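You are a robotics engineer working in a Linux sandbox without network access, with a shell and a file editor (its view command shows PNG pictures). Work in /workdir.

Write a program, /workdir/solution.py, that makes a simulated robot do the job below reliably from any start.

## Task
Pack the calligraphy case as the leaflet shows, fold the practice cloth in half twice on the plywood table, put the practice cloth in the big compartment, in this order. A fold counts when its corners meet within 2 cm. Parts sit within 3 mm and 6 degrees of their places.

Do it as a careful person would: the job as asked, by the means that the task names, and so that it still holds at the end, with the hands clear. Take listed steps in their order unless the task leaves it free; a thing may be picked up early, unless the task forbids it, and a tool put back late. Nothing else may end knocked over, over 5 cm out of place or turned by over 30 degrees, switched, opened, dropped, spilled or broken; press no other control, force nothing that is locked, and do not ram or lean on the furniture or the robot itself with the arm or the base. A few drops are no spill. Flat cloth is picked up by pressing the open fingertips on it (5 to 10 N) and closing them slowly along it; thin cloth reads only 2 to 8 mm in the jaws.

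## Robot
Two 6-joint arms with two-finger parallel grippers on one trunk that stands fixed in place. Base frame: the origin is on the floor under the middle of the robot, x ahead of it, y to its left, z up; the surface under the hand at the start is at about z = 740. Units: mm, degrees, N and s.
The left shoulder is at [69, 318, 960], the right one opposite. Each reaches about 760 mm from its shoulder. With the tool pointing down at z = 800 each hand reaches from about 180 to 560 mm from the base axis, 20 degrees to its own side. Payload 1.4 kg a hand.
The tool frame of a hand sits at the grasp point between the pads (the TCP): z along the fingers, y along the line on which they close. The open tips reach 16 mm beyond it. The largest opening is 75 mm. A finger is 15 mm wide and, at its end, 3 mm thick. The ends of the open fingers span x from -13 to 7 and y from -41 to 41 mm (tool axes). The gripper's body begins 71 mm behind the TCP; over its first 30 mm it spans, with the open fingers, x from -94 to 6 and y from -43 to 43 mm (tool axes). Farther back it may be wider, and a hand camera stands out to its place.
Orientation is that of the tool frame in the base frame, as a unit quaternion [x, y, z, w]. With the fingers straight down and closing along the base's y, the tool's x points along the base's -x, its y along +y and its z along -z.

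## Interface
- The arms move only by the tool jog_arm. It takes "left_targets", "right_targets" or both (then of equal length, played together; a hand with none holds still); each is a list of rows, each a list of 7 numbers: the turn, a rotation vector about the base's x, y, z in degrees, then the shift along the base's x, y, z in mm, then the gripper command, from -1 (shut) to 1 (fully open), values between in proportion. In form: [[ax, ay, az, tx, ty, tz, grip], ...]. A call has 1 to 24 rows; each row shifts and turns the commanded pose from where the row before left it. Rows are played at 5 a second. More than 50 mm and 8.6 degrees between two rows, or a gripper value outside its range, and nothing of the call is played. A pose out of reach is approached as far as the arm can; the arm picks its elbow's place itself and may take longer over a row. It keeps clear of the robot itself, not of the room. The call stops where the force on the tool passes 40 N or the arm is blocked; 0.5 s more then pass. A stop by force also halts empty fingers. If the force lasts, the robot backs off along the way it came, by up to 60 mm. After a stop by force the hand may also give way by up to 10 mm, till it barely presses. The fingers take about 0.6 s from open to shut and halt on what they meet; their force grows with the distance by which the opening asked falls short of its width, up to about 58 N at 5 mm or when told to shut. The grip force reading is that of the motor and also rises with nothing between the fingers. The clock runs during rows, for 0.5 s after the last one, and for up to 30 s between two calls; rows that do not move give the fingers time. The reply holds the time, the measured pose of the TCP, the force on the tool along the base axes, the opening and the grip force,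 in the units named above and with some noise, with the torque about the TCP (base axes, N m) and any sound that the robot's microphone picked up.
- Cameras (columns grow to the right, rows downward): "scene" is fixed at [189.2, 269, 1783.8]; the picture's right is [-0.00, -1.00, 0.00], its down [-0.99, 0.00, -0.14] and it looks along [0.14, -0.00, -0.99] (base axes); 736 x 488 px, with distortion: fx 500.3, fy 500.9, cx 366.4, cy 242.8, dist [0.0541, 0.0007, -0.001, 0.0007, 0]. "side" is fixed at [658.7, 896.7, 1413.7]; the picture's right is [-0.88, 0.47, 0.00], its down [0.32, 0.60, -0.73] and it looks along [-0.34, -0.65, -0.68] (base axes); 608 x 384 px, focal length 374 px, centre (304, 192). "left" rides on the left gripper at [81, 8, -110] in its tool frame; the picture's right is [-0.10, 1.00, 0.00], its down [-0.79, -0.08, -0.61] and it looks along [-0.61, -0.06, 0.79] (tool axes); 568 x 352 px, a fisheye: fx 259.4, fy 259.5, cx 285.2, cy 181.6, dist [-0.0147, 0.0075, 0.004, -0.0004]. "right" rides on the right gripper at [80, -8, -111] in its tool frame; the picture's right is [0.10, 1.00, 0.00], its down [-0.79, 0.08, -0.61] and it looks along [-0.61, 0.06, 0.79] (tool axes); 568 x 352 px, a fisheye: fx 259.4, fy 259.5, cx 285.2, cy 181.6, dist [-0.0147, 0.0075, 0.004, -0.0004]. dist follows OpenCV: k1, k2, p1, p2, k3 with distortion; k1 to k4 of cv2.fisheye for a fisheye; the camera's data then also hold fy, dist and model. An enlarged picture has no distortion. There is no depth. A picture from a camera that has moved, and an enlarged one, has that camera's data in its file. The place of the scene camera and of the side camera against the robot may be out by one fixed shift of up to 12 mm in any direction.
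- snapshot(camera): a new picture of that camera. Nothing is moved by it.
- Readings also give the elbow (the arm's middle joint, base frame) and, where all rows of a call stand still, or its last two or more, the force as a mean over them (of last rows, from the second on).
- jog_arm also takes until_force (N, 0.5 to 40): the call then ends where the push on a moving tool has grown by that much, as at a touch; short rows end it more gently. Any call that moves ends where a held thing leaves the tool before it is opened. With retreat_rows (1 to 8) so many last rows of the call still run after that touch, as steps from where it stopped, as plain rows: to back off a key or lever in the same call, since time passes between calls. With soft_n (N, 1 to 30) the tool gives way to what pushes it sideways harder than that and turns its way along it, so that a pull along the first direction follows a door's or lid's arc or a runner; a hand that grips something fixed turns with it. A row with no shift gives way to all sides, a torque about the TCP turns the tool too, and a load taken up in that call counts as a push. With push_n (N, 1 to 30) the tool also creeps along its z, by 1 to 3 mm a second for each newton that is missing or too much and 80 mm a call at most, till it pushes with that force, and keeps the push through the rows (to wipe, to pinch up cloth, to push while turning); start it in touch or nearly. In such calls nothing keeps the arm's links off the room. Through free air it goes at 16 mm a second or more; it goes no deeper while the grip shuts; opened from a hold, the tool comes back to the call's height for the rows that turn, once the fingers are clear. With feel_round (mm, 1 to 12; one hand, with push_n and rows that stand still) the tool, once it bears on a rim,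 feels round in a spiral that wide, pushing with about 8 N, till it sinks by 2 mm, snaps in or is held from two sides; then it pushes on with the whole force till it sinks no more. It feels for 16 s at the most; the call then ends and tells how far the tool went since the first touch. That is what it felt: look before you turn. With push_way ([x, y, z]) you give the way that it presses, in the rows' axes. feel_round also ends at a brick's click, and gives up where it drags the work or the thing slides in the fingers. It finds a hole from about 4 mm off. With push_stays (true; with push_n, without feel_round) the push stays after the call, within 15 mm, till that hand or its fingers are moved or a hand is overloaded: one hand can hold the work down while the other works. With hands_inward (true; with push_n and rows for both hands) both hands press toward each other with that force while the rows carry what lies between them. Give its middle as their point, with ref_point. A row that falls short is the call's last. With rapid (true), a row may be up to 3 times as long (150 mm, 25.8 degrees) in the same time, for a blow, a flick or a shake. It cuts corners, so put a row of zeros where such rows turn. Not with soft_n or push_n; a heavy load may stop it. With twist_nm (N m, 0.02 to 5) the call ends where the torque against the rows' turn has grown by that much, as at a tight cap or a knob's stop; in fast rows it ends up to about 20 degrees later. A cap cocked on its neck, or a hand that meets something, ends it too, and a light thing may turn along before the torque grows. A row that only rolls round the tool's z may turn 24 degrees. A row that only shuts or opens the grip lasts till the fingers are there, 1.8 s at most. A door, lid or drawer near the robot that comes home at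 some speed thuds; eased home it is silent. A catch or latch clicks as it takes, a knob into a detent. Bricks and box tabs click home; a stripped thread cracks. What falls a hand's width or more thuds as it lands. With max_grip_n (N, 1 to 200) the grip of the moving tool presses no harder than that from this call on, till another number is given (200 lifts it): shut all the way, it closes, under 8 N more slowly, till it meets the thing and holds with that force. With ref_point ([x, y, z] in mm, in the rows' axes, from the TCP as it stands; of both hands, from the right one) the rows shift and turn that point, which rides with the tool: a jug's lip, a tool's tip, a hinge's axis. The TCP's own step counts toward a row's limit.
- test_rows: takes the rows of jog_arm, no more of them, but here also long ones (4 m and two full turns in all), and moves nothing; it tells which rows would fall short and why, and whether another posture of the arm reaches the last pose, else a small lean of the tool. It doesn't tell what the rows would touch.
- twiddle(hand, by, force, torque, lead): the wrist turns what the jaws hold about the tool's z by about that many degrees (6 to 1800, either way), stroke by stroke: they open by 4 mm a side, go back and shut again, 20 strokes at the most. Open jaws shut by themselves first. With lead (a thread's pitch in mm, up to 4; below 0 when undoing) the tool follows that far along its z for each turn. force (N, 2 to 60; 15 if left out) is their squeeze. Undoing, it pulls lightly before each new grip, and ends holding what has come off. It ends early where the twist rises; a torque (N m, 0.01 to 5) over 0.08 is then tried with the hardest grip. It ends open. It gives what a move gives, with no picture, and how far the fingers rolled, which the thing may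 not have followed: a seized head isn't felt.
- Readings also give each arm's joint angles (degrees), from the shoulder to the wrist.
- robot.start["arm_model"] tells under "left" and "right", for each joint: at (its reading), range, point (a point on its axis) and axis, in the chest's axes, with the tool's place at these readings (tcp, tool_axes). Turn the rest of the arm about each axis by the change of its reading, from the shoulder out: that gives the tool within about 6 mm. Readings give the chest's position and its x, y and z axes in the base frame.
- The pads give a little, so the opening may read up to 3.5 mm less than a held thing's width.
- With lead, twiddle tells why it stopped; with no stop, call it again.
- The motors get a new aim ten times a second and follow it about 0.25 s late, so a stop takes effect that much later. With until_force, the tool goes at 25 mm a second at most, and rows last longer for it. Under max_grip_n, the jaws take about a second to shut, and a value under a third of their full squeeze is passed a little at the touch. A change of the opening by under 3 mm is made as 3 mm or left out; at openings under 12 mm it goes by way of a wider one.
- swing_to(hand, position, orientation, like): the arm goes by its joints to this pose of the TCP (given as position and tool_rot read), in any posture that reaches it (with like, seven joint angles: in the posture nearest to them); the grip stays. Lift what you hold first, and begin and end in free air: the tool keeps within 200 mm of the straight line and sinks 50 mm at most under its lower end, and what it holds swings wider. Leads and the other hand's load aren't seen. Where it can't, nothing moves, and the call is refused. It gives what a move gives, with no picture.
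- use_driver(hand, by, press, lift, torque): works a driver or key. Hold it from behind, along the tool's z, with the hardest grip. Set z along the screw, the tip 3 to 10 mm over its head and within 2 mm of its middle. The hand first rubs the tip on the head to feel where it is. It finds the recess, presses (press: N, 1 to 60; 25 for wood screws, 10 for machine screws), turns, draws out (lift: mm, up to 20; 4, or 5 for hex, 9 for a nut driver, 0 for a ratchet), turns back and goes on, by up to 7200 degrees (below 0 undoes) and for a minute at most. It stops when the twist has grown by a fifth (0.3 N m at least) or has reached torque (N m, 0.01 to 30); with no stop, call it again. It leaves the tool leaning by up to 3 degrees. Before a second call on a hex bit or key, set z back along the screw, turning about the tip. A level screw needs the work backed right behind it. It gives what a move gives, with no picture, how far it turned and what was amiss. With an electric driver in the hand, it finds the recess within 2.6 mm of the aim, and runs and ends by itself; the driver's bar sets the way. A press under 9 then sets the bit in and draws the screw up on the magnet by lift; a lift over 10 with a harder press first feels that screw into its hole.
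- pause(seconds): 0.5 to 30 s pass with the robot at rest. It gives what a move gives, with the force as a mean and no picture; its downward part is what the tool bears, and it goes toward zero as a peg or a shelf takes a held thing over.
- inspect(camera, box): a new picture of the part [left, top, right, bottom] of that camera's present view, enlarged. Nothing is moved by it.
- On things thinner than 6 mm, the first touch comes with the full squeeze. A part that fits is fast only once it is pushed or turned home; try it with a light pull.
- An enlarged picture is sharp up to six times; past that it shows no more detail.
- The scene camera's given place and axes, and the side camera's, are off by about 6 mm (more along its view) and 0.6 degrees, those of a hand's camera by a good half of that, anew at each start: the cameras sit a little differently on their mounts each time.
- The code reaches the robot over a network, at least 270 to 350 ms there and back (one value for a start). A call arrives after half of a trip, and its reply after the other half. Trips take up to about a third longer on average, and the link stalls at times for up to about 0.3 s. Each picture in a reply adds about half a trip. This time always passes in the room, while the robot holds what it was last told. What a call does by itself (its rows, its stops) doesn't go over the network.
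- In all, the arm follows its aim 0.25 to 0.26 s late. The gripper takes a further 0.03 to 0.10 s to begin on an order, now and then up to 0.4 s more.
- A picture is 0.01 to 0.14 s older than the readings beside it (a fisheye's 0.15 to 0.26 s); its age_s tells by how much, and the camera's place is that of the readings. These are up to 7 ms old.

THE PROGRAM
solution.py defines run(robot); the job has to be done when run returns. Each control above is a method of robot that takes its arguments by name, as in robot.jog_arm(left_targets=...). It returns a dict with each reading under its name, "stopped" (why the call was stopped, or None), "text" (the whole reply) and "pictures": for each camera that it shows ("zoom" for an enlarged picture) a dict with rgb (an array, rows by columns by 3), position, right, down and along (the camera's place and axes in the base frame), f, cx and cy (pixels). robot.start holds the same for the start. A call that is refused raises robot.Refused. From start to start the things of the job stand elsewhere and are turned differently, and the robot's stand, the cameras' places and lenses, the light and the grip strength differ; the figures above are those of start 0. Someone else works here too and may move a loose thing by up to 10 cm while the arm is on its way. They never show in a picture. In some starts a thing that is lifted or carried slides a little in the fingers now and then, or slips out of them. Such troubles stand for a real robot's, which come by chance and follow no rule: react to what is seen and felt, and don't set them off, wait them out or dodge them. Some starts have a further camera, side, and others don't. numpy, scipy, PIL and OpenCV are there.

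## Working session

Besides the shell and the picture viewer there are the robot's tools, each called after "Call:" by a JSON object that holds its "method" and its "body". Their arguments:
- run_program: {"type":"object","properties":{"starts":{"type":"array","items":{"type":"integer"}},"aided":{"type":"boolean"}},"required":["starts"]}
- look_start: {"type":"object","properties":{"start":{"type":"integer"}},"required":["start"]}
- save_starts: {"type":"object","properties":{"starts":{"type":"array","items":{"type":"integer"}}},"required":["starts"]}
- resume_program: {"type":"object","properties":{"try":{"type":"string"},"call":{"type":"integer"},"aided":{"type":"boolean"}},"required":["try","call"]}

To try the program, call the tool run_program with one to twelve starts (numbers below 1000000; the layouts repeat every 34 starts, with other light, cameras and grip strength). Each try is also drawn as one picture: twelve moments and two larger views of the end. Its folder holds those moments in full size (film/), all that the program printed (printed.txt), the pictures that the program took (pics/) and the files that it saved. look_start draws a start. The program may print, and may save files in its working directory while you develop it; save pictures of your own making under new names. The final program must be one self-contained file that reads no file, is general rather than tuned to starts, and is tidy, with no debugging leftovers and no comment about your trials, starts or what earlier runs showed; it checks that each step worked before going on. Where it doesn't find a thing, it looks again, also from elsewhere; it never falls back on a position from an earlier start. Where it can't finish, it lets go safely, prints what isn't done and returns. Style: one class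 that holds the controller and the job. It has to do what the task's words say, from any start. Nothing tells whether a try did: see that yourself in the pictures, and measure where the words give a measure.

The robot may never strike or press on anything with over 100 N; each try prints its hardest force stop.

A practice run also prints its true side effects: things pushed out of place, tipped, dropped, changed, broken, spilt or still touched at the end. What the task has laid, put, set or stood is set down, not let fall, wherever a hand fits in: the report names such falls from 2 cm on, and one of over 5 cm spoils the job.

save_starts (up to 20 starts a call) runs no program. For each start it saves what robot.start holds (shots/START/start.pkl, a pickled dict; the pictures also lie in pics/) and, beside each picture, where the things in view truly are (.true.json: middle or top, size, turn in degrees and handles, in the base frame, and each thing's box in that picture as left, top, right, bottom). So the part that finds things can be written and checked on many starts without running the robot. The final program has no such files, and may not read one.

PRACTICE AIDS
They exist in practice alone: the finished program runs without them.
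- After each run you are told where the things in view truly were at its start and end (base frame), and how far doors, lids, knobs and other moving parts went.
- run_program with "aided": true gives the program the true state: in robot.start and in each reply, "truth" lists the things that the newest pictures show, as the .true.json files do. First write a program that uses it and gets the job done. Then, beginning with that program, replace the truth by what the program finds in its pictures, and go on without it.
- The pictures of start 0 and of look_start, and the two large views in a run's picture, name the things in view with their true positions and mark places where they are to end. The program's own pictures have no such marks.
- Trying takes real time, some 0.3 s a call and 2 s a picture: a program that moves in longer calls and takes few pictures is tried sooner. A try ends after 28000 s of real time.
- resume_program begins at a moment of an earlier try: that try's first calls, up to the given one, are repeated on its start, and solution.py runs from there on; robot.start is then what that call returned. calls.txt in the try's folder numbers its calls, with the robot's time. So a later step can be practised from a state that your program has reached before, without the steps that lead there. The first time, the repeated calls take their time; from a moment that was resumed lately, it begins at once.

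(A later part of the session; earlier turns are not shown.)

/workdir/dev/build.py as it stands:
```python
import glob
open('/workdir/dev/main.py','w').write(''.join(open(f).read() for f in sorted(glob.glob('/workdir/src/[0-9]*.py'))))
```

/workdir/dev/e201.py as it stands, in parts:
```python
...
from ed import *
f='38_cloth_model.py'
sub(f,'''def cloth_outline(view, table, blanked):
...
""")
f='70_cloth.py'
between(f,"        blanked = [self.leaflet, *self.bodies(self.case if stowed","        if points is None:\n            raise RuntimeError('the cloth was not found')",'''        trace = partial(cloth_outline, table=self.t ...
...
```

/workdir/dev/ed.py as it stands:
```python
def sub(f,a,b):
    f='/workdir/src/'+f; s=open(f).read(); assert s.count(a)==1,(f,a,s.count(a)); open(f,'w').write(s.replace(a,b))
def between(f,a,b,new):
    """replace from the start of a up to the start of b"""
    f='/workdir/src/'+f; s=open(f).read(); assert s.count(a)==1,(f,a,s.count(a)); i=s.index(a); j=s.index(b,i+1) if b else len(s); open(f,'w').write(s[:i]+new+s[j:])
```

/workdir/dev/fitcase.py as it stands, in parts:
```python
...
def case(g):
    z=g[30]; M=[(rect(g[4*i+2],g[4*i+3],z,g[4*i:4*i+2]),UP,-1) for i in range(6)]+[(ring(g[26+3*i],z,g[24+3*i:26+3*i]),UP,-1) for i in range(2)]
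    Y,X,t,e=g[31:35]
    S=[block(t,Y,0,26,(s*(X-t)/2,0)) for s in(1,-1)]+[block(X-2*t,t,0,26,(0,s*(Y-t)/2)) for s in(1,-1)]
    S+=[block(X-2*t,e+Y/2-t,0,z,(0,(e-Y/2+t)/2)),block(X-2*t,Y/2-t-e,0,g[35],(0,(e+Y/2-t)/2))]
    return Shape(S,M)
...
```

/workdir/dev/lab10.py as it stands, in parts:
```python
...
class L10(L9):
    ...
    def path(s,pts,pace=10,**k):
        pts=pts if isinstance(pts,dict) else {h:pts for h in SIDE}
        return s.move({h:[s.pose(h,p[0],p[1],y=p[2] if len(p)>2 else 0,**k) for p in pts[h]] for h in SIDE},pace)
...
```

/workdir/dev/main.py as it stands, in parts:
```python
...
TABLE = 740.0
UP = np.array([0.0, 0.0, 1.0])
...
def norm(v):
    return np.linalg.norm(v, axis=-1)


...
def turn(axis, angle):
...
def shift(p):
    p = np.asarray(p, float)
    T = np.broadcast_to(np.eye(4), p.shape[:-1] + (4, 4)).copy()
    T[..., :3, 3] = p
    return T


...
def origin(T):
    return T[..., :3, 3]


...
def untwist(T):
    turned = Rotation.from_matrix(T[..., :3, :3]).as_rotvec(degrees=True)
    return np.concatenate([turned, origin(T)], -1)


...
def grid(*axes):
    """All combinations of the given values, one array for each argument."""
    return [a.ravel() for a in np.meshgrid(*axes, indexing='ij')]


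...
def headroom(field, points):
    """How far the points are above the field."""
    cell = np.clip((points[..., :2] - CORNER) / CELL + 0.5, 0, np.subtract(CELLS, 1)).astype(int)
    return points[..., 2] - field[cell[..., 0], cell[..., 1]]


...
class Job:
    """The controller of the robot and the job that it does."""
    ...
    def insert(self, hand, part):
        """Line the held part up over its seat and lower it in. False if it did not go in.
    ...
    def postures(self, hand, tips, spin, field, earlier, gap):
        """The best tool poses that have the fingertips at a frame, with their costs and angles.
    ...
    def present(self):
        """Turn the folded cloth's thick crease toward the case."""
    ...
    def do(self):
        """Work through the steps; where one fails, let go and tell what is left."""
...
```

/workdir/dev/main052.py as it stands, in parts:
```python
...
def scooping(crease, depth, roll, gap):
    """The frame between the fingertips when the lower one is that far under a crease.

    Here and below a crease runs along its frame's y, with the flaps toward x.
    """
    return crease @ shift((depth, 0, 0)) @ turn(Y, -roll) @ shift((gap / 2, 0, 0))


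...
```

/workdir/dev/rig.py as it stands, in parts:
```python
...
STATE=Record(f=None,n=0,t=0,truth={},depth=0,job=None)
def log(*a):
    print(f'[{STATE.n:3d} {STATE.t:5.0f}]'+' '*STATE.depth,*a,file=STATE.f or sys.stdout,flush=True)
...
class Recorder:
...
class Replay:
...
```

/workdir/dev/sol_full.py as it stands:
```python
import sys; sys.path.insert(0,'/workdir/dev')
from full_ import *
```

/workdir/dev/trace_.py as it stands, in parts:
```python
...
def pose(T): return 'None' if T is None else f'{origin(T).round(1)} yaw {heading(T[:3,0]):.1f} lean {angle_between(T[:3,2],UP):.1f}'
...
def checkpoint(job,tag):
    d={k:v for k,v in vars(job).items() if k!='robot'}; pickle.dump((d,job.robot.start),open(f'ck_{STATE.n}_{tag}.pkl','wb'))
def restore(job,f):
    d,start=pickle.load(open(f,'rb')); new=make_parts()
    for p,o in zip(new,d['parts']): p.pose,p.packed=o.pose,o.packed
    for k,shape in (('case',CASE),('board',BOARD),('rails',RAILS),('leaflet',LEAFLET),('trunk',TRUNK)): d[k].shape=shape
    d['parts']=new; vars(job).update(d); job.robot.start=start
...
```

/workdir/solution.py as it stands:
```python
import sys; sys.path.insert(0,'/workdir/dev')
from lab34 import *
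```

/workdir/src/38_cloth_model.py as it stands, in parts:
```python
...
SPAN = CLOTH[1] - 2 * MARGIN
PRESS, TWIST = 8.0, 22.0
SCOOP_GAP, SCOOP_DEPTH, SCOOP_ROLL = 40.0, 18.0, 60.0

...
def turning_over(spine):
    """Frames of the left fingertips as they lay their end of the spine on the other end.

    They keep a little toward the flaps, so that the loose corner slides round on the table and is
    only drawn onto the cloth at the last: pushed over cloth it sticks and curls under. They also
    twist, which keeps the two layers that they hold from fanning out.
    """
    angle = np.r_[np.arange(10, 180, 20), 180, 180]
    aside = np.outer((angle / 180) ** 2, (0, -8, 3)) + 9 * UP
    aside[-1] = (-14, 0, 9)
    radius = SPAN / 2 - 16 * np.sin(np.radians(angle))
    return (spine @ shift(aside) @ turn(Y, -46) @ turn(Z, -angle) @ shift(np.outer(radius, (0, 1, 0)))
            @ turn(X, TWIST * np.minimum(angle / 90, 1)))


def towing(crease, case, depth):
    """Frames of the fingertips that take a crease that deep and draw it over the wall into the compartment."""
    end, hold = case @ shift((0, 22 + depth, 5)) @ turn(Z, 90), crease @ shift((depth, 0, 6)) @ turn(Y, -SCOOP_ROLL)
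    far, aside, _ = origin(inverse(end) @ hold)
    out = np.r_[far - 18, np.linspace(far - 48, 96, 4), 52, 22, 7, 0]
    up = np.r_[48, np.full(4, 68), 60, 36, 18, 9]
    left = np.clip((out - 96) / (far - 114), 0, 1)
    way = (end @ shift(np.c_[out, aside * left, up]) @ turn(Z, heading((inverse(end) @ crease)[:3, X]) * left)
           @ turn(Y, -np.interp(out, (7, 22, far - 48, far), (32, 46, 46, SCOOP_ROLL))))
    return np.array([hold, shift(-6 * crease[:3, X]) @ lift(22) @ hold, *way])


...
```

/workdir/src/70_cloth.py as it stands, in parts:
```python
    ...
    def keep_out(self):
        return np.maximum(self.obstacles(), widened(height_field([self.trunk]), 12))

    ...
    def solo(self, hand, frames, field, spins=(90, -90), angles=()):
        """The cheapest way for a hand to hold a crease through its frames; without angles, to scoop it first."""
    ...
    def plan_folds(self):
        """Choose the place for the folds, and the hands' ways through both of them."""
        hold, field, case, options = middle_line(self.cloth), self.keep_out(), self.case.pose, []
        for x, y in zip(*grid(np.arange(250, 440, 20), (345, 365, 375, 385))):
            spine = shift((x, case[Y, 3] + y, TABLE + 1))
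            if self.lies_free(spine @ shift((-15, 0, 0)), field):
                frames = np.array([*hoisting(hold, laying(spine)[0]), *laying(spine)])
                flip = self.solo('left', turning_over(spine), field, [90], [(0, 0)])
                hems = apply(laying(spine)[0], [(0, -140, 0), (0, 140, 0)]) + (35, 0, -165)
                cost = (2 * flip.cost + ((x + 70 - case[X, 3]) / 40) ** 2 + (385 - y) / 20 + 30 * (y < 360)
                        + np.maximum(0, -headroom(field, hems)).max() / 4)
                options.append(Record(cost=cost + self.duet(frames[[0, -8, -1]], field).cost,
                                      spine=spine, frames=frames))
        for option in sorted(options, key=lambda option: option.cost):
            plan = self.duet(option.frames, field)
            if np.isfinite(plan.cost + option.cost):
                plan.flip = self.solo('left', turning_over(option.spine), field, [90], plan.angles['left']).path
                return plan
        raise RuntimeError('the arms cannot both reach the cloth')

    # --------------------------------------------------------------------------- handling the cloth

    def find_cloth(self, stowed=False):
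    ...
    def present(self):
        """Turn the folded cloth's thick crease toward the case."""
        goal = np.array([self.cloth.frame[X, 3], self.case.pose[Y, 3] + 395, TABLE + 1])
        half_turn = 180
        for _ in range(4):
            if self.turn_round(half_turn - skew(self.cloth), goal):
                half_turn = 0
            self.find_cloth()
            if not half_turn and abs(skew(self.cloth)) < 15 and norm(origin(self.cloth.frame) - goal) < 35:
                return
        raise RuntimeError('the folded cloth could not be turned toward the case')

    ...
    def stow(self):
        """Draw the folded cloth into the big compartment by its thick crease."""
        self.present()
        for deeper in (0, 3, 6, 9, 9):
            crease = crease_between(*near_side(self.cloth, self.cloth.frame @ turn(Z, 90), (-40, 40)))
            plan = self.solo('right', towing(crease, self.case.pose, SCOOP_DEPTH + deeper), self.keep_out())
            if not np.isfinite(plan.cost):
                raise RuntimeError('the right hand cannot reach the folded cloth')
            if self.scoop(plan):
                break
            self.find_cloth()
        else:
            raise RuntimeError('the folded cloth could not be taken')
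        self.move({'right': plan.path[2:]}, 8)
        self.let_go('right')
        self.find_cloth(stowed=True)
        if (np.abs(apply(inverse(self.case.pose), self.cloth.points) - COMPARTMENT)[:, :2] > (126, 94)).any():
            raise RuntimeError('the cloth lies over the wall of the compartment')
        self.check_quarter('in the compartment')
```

View /workdir/view/a.png

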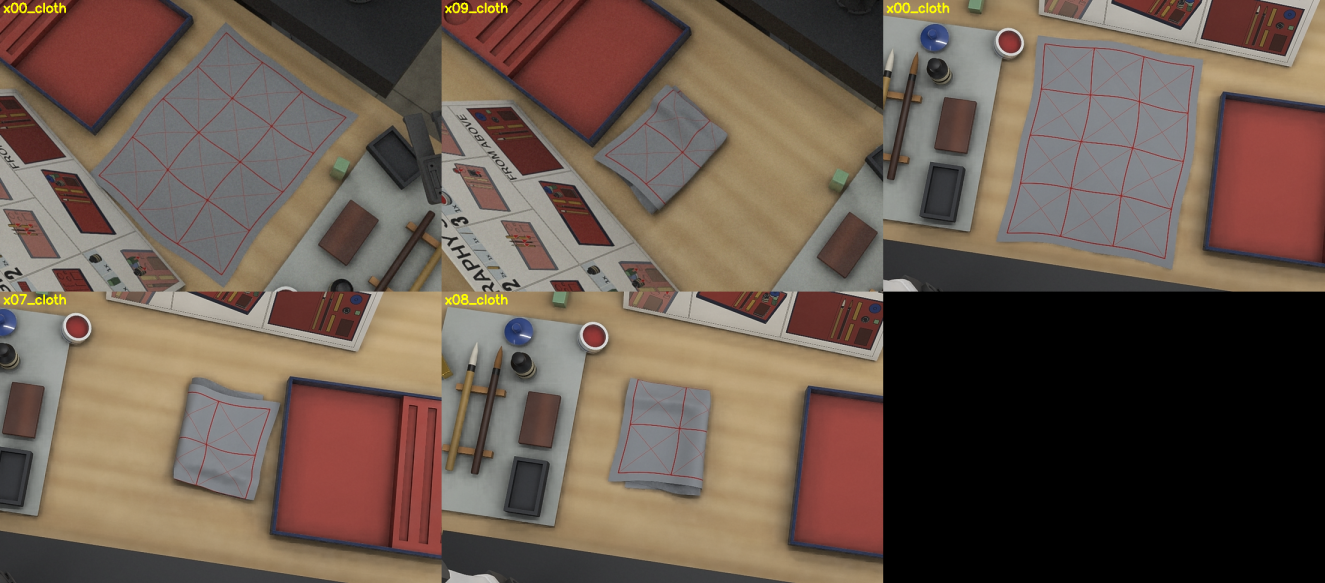

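```bash
cd /workdir && cat > dev/e202.py <<'EOF'
import sys; sys.path.insert(0,'/workdir/dev')
from ed import *
f='38_cloth_model.py'
sub(f,"(0, -8, 3)) + 9 * UP","(0, -4, 3)) + 9 * UP")
sub(f,"aside[-1] = (-14, 0, 9)","aside[-1] = (-14, 4, 9)")
sub(f,"PRESS, TWIST = 8.0, 22.0","PRESS, TWIST = 8.0, 20.0")
f='70_cloth.py'
sub(f,"-headroom(field, hems)).max() / 4)","-headroom(field, hems)).max() / 2)")
sub(f,"""    # --------------------------------------------------------------------------- handling the cloth
""","""    def plan_tow(self, crease, deeper=0):
        return self.solo('right', towing(crease, self.case.pose, SCOOP_DEPTH + deeper), self.keep_out())

    # --------------------------------------------------------------------------- handling the cloth
""")
between(f,'''        """Turn the folded cloth's thick crease toward the case."""''',"        half_turn = 180\n",'''        """Turn the folded cloth's thick crease toward the case, where the right hand reaches it."""
        place = np.array([self.cloth.frame[X, 3], self.case.pose[Y, 3] + 395, TABLE + 1])
        goal = place + min(((x, y, 0) for x, y in zip(*grid((0, -25, -50, -75, 25), (0, -20)))), key=lambda step: (
            self.plan_tow(shift(place + step + (10, -62, 0)) @ turn(Z, 90)).cost + norm(step) / 4))
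''')
sub(f,"self.solo('right', towing(crease, self.case.pose, SCOOP_DEPTH + deeper), self.keep_out())\n            if not","self.plan_tow(crease, deeper)\n            if not")
EOF
python dev/e202.py && python dev/build.py && cat dev/full_.py; cat dev/t22.py | head -30; cat dev/world.py | head -40
```

```text
"""dev only: the whole job, traced; works aided or not"""
from cl import *
import rig
BUDGET=1000
_get=Recorder.__getattr__
def limited(s,name):
    if STATE.n>BUDGET: raise KeyboardInterrupt('budget')
    return _get(s,name)
Recorder.__getattr__=limited
class Traced(Job):
    shots=0; tag=''
    def hand_view(s,hand):
        v=Job.hand_view(s,hand); STATE.view=v; return v
    def pack(s,part):
        checkpoint(s,'p%d'%[p is part for p in s.parts].index(True)); Job.pack(s,part)
        if part is s.parts[-1]: checkpoint(s,'packed')
    def scene_view(s,*a):
        v=Job.scene_view(s,*a); STATE.scene=v; return v
    def find_cloth(s,*a,**k):
        c=Job.find_cloth(s,*a,**k); cv2.imwrite(f'x{s.shots:02d}_cloth.png',STATE.scene.picture['rgb'][:,:,::-1]); s.shots+=1
        t=[x for x in (STATE.truth or []) if x['name']=='practice cloth']; txt=''
        if t: C=np.array(t[0]['own_corners']); txt=c_((C[[0,2,1]]-C[3])[:,:2])+f' spread {norm(C[:,None]-C).max():.0f}'
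        log('## cloth size',c_(c.size),'at',c_(origin(c.frame)[:2]),'%.0f'%heading(c.frame[:3,0]),txt); return c
after(Job,'pinch',lambda r,s,plan:log('## pinch',r,said(),[s.arms[h].gap for h in SIDE]))
after(Job,'scoop',lambda r,s,plan:log('## scoop',r))
def run(robot):
    j=STATE.job=Traced(Recorder(robot))
    try: j.do()
    except BaseException as e: log(traceback.format_exc()); print('CRASH',repr(e)[:200],'at call',STATE.n)
    log('## end')
from world import *
import re
class Fake:
    start=start(0)
def describe(j,p,plan):
    T=p.pose@plan.entry.pose; arm=j.arms[plan.hand]; arm.hold=inverse(plan.grasp.pose); place,final=j.destination(p,plan); U=place@plan.grasp.pose
    return place,final,('' if plan.entry is plan.grasp else f'ASKEW({p.name} {untwist(inverse(plan.grasp.pose)@plan.entry.pose).round().astype(int).tolist()} span {plan.entry.span:.0f})')+f"{plan.hand[0]}{angle_between(T[:3,2],-UP):.0f}>{angle_between(U[:3,2],-UP):.0f}"+('' if final else 'B' if place[1,3]>j.board.pose[1,3]-130 else 'C')
for k in map(int,sys.argv[1:]):
    j=Job(Fake); j.allowed=lambda h,*T:True; W=world(truth(k)); j.case.pose,j.board.pose,j.rails.pose=W.case.pose,W.board.pose,W.board.pose
    pic=start(k)['pictures']['scene']; v=make_view(pic,Record(pose=camera_pose(pic)),white=white_point(pic['rgb'])); j.leaflet.pose=find_leaflet(v,j.case)
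    for p,w in zip(j.parts,W.parts): p.pose=w.pose
    out=[]; t0=time.process_time()
    for p in j.parts:
        st=[]
        for _ in range(5):
            plan=j.plan(p)
            if plan is None:
                final=False
                try: h,w=j.plan_rake(p)
                except RuntimeError: st.append('NONE '+p.name); break
                st.append(f'RAKE({p.name} {h} {origin(w[-1]-w[0]).round()} tilt {angle_between(w[0][:3,2],-UP):.0f})'); p.pose=settled(p,shift(origin(w[-1]-w[0]))@squared(p.pose,UP),j.obstacles(p)); continue
            place,final,txt=describe(j,p,plan); st.append(txt+f'[{plan.cost:.0f}]'); p.pose=place
            if final: break
        p.pose=j.seats(p)[0] if not final else lift(-p.drop)@p.pose; p.packed=True; out.append(' '.join(st))
    print(k,' | '.join(o for o in out if 'NONE' in o or 'RAKE' in o or 'ASKEW' in o or o.count('>')!=2 or max(map(int,re.findall(r'(?<![\[\d])\d+',o)))>30),flush=True)
from rig import *
from truth import truth,start
NAME={'beige writing brush':0,'brown writing brush':1,'brass paperweight':2,'seal paste pot':4,'ink stone':5,'paste pot cover':6,'ink stone cover':7,'stone seal':8,'black ink bottle':9}
PARTS=make_parts()
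def world(t,tw=np.eye(4)):
    """bodies at their true poses (lying parts may be the wrong way round)"""
    b=[x for x in t if x['name']=='calligraphy parts board'][0]; B=tw@shift([*b['centre'][:2],740])@turn(Z,(b['yaw']+45)%90-45)
    c=[x for x in t if x['name']=='big compartment'][0]; C=tw@shift([c['top'][0],c['top'][1]-95,740])
    board,rails,case=Record(shape=BOARD,pose=B),Record(shape=RAILS,pose=B),Record(shape=CASE,pose=C)
    F=height_field([board,rails,case]); P=[copy.copy(p) for p in PARTS]
    for x in t:
        if x['name'] in NAME:
            k=NAME[x['name']]; k+=P[k].pose is not None; p=P[k]; T=tw@shift(x['centre'])@turn(Z,x['yaw']+90)
            if x['tilt']>60 and k>1: T=T@p.stances[-1]
            if x['tilt']>60 and k>7: T=tw@shift(x['centre'])@turn(Z,x['yaw']+90)@p.stances[1]
            p.pose=T; tw_=twins(p); T=tw_[np.random.randint(len(tw_))] if k>1 else T; p.pose=settled(p,T,F); p.true=x
    return Record(board=board,rails=rails,case=case,parts=P,field=F)
```

```bash
cd /workdir && cat > dev/full_.py <<'EOF'
"""dev only: the whole job, traced; works aided or not"""
from lab31 import *
import rig
BUDGET=900
_get=Recorder.__getattr__
def limited(s,name):
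    if STATE.n>BUDGET: raise KeyboardInterrupt('budget')
    return _get(s,name)
Recorder.__getattr__=limited
class Base(Job):
    shots=0; tag=''
    def hand_view(s,hand):
        v=Job.hand_view(s,hand); STATE.view=v; return v
    def pack(s,part):
        checkpoint(s,'p%d'%[p is part for p in s.parts].index(True)); Job.pack(s,part)
        if part is s.parts[-1]: checkpoint(s,'packed'); log('## packed')
    def stow(s): checkpoint(s,'stow'); Job.stow(s)
class Traced(Cloth,Base): pass
def run(robot):
    j=STATE.job=Traced(Recorder(robot))
    try: j.do()
    except BaseException as e: log(traceback.format_exc()); print('CRASH',repr(e)[:200],'at call',STATE.n)
    log('## end')
EOF
cp dev/sol_full.py solution.py && cat > dev/t134.py <<'EOF'
import sys; sys.path.insert(0,'/workdir/dev')
from cl import *
import glob
d='runs/058_start41'; j=Job(Replay(d)); restore(j,glob.glob(d+'/ck_*_stow.pkl')[0])
for p in j.parts: p.pose=None
class Stop(Exception): pass
def tr(a,goal): print(origin(j.cloth.frame),goal,time.process_time()-t); raise Stop
j.turn_round=tr; t=time.process_time()
try: j.present()
except Stop: pass
EOF
python dev/t134.py && python -c "
import sys; sys.path.insert(0,'/workdir/dev')
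import full_; print('ok')"
```

```text
[409.7  185.39 741.  ] [409.7  305.36 741.  ] 0.7092391950000001
ok
```

```bash
cd /workdir && cat > dev/t135.py <<'EOF'
import sys; sys.path.insert(0,'/workdir/dev')
from cl import *
import glob
d='runs/058_start41'; j=Job(Replay(d)); restore(j,glob.glob(d+'/ck_*_stow.pkl')[0])
print(untwist(j.leaflet.pose))
for x in (360,380,400,420):
  for y in (230,243):
    out=[]
    for a in (-15,-8,0,8,15):
        cr=shift((x,y,741))@turn(Z,90+a); out.append(j.plan_tow(cr).cost)
    print(x,y,np.round(out))
cr=shift((406,230,741))@turn(Z,82)
for f in towing(cr,j.case.pose,18): print([len(j.postures('right',f,sp,j.keep_out(),[(0,0)],12).costs) for sp in (90,-90)],end=' ')
print([len(j.postures('right',towing(cr,j.case.pose,18)[0],sp,j.keep_out(),[],12).costs) for sp in (90,-90)])
EOF
python dev/t135.py; ls runs/058_start41/*cloth*
```

```text
[  0.     0.   -10.   531.75 151.43 740.  ]
360 230 [25. inf inf  1.  1.]
360 243 [25.  5.  1.  1.  1.]
380 230 [25. inf inf inf  1.]
380 243 [25.  5.  1.  1.  2.]
400 230 [25. inf inf inf inf]
400 243 [25.  5.  1.  1.  2.]
420 230 [25. inf inf inf inf]
420 243 [5. 1. 1. 2. 5.]
[23, 26] [41, 42] [65, 72] [79, 80] [80, 80] [38, 80] [9, 80] [0, 80] [0, 76] [0, 73] [0, 58] [0, 0]
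runs/058_start41/x00_cloth.png
runs/058_start41/x09_cloth.png
runs/058_start41/x10_cloth.png
```

```bash
cd /workdir && cat > dev/e203.py <<'EOF'
import sys; sys.path.insert(0,'/workdir/dev')
from ed import *
f='38_cloth_model.py'
sub(f,"SCOOP_GAP, SCOOP_DEPTH, SCOOP_ROLL = 40.0, 18.0, 60.0","SCOOP_GAP, SCOOP_DEPTH = 40.0, 18.0")
sub(f,"def towing(crease, case, depth):","def towing(crease, case, depth, roll):")
sub(f,"@ turn(Y, -SCOOP_ROLL)\n","@ turn(Y, -roll)\n")
sub(f,"(32, 46, 46, SCOOP_ROLL)","(32, 46, 46, roll)")
f='70_cloth.py'
between(f,"    def plan_tow(","    # --------------------------------------------------------------------------- handling the cloth",'''    def plan_tow(self, crease, deeper=0):
        """The right hand's way with the folded cloth. It takes that as flatly as the case allows."""
        field = self.keep_out()
        for roll in (60, 56, 52, 46):
            plan = self.solo('right', towing(crease, self.case.pose, SCOOP_DEPTH + deeper, roll), field)
            plan.cost += 60 - roll
            if np.isfinite(plan.cost):
                break
        return plan

''')
sub(f,"self.case.pose[Y, 3] + 395, TABLE + 1])","self.case.pose[Y, 3] + 408, TABLE + 1])")
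sub(f,"(10, -62, 0)","(10, -68, 0)")
EOF
python dev/e203.py && python dev/build.py && python dev/t134.py && sed -i '/^cr=/,$d' dev/t135.py && python dev/t135.py
```

```text
[409.7  185.39 741.  ] [409.7  318.36 741.  ] 0.9463353879999998
[  0.     0.   -10.   531.75 151.43 740.  ]
360 230 [25.  8.  5.  1.  1.]
360 243 [25.  5.  1.  1.  1.]
380 230 [25.  8.  5.  5.  1.]
380 243 [25.  5.  1.  1.  2.]
400 230 [25.  8. 12.  8. 10.]
400 243 [25.  5.  1.  1.  2.]
420 230 [25.  8.  8. 10. 13.]
420 243 [5. 1. 1. 2. 5.]
```

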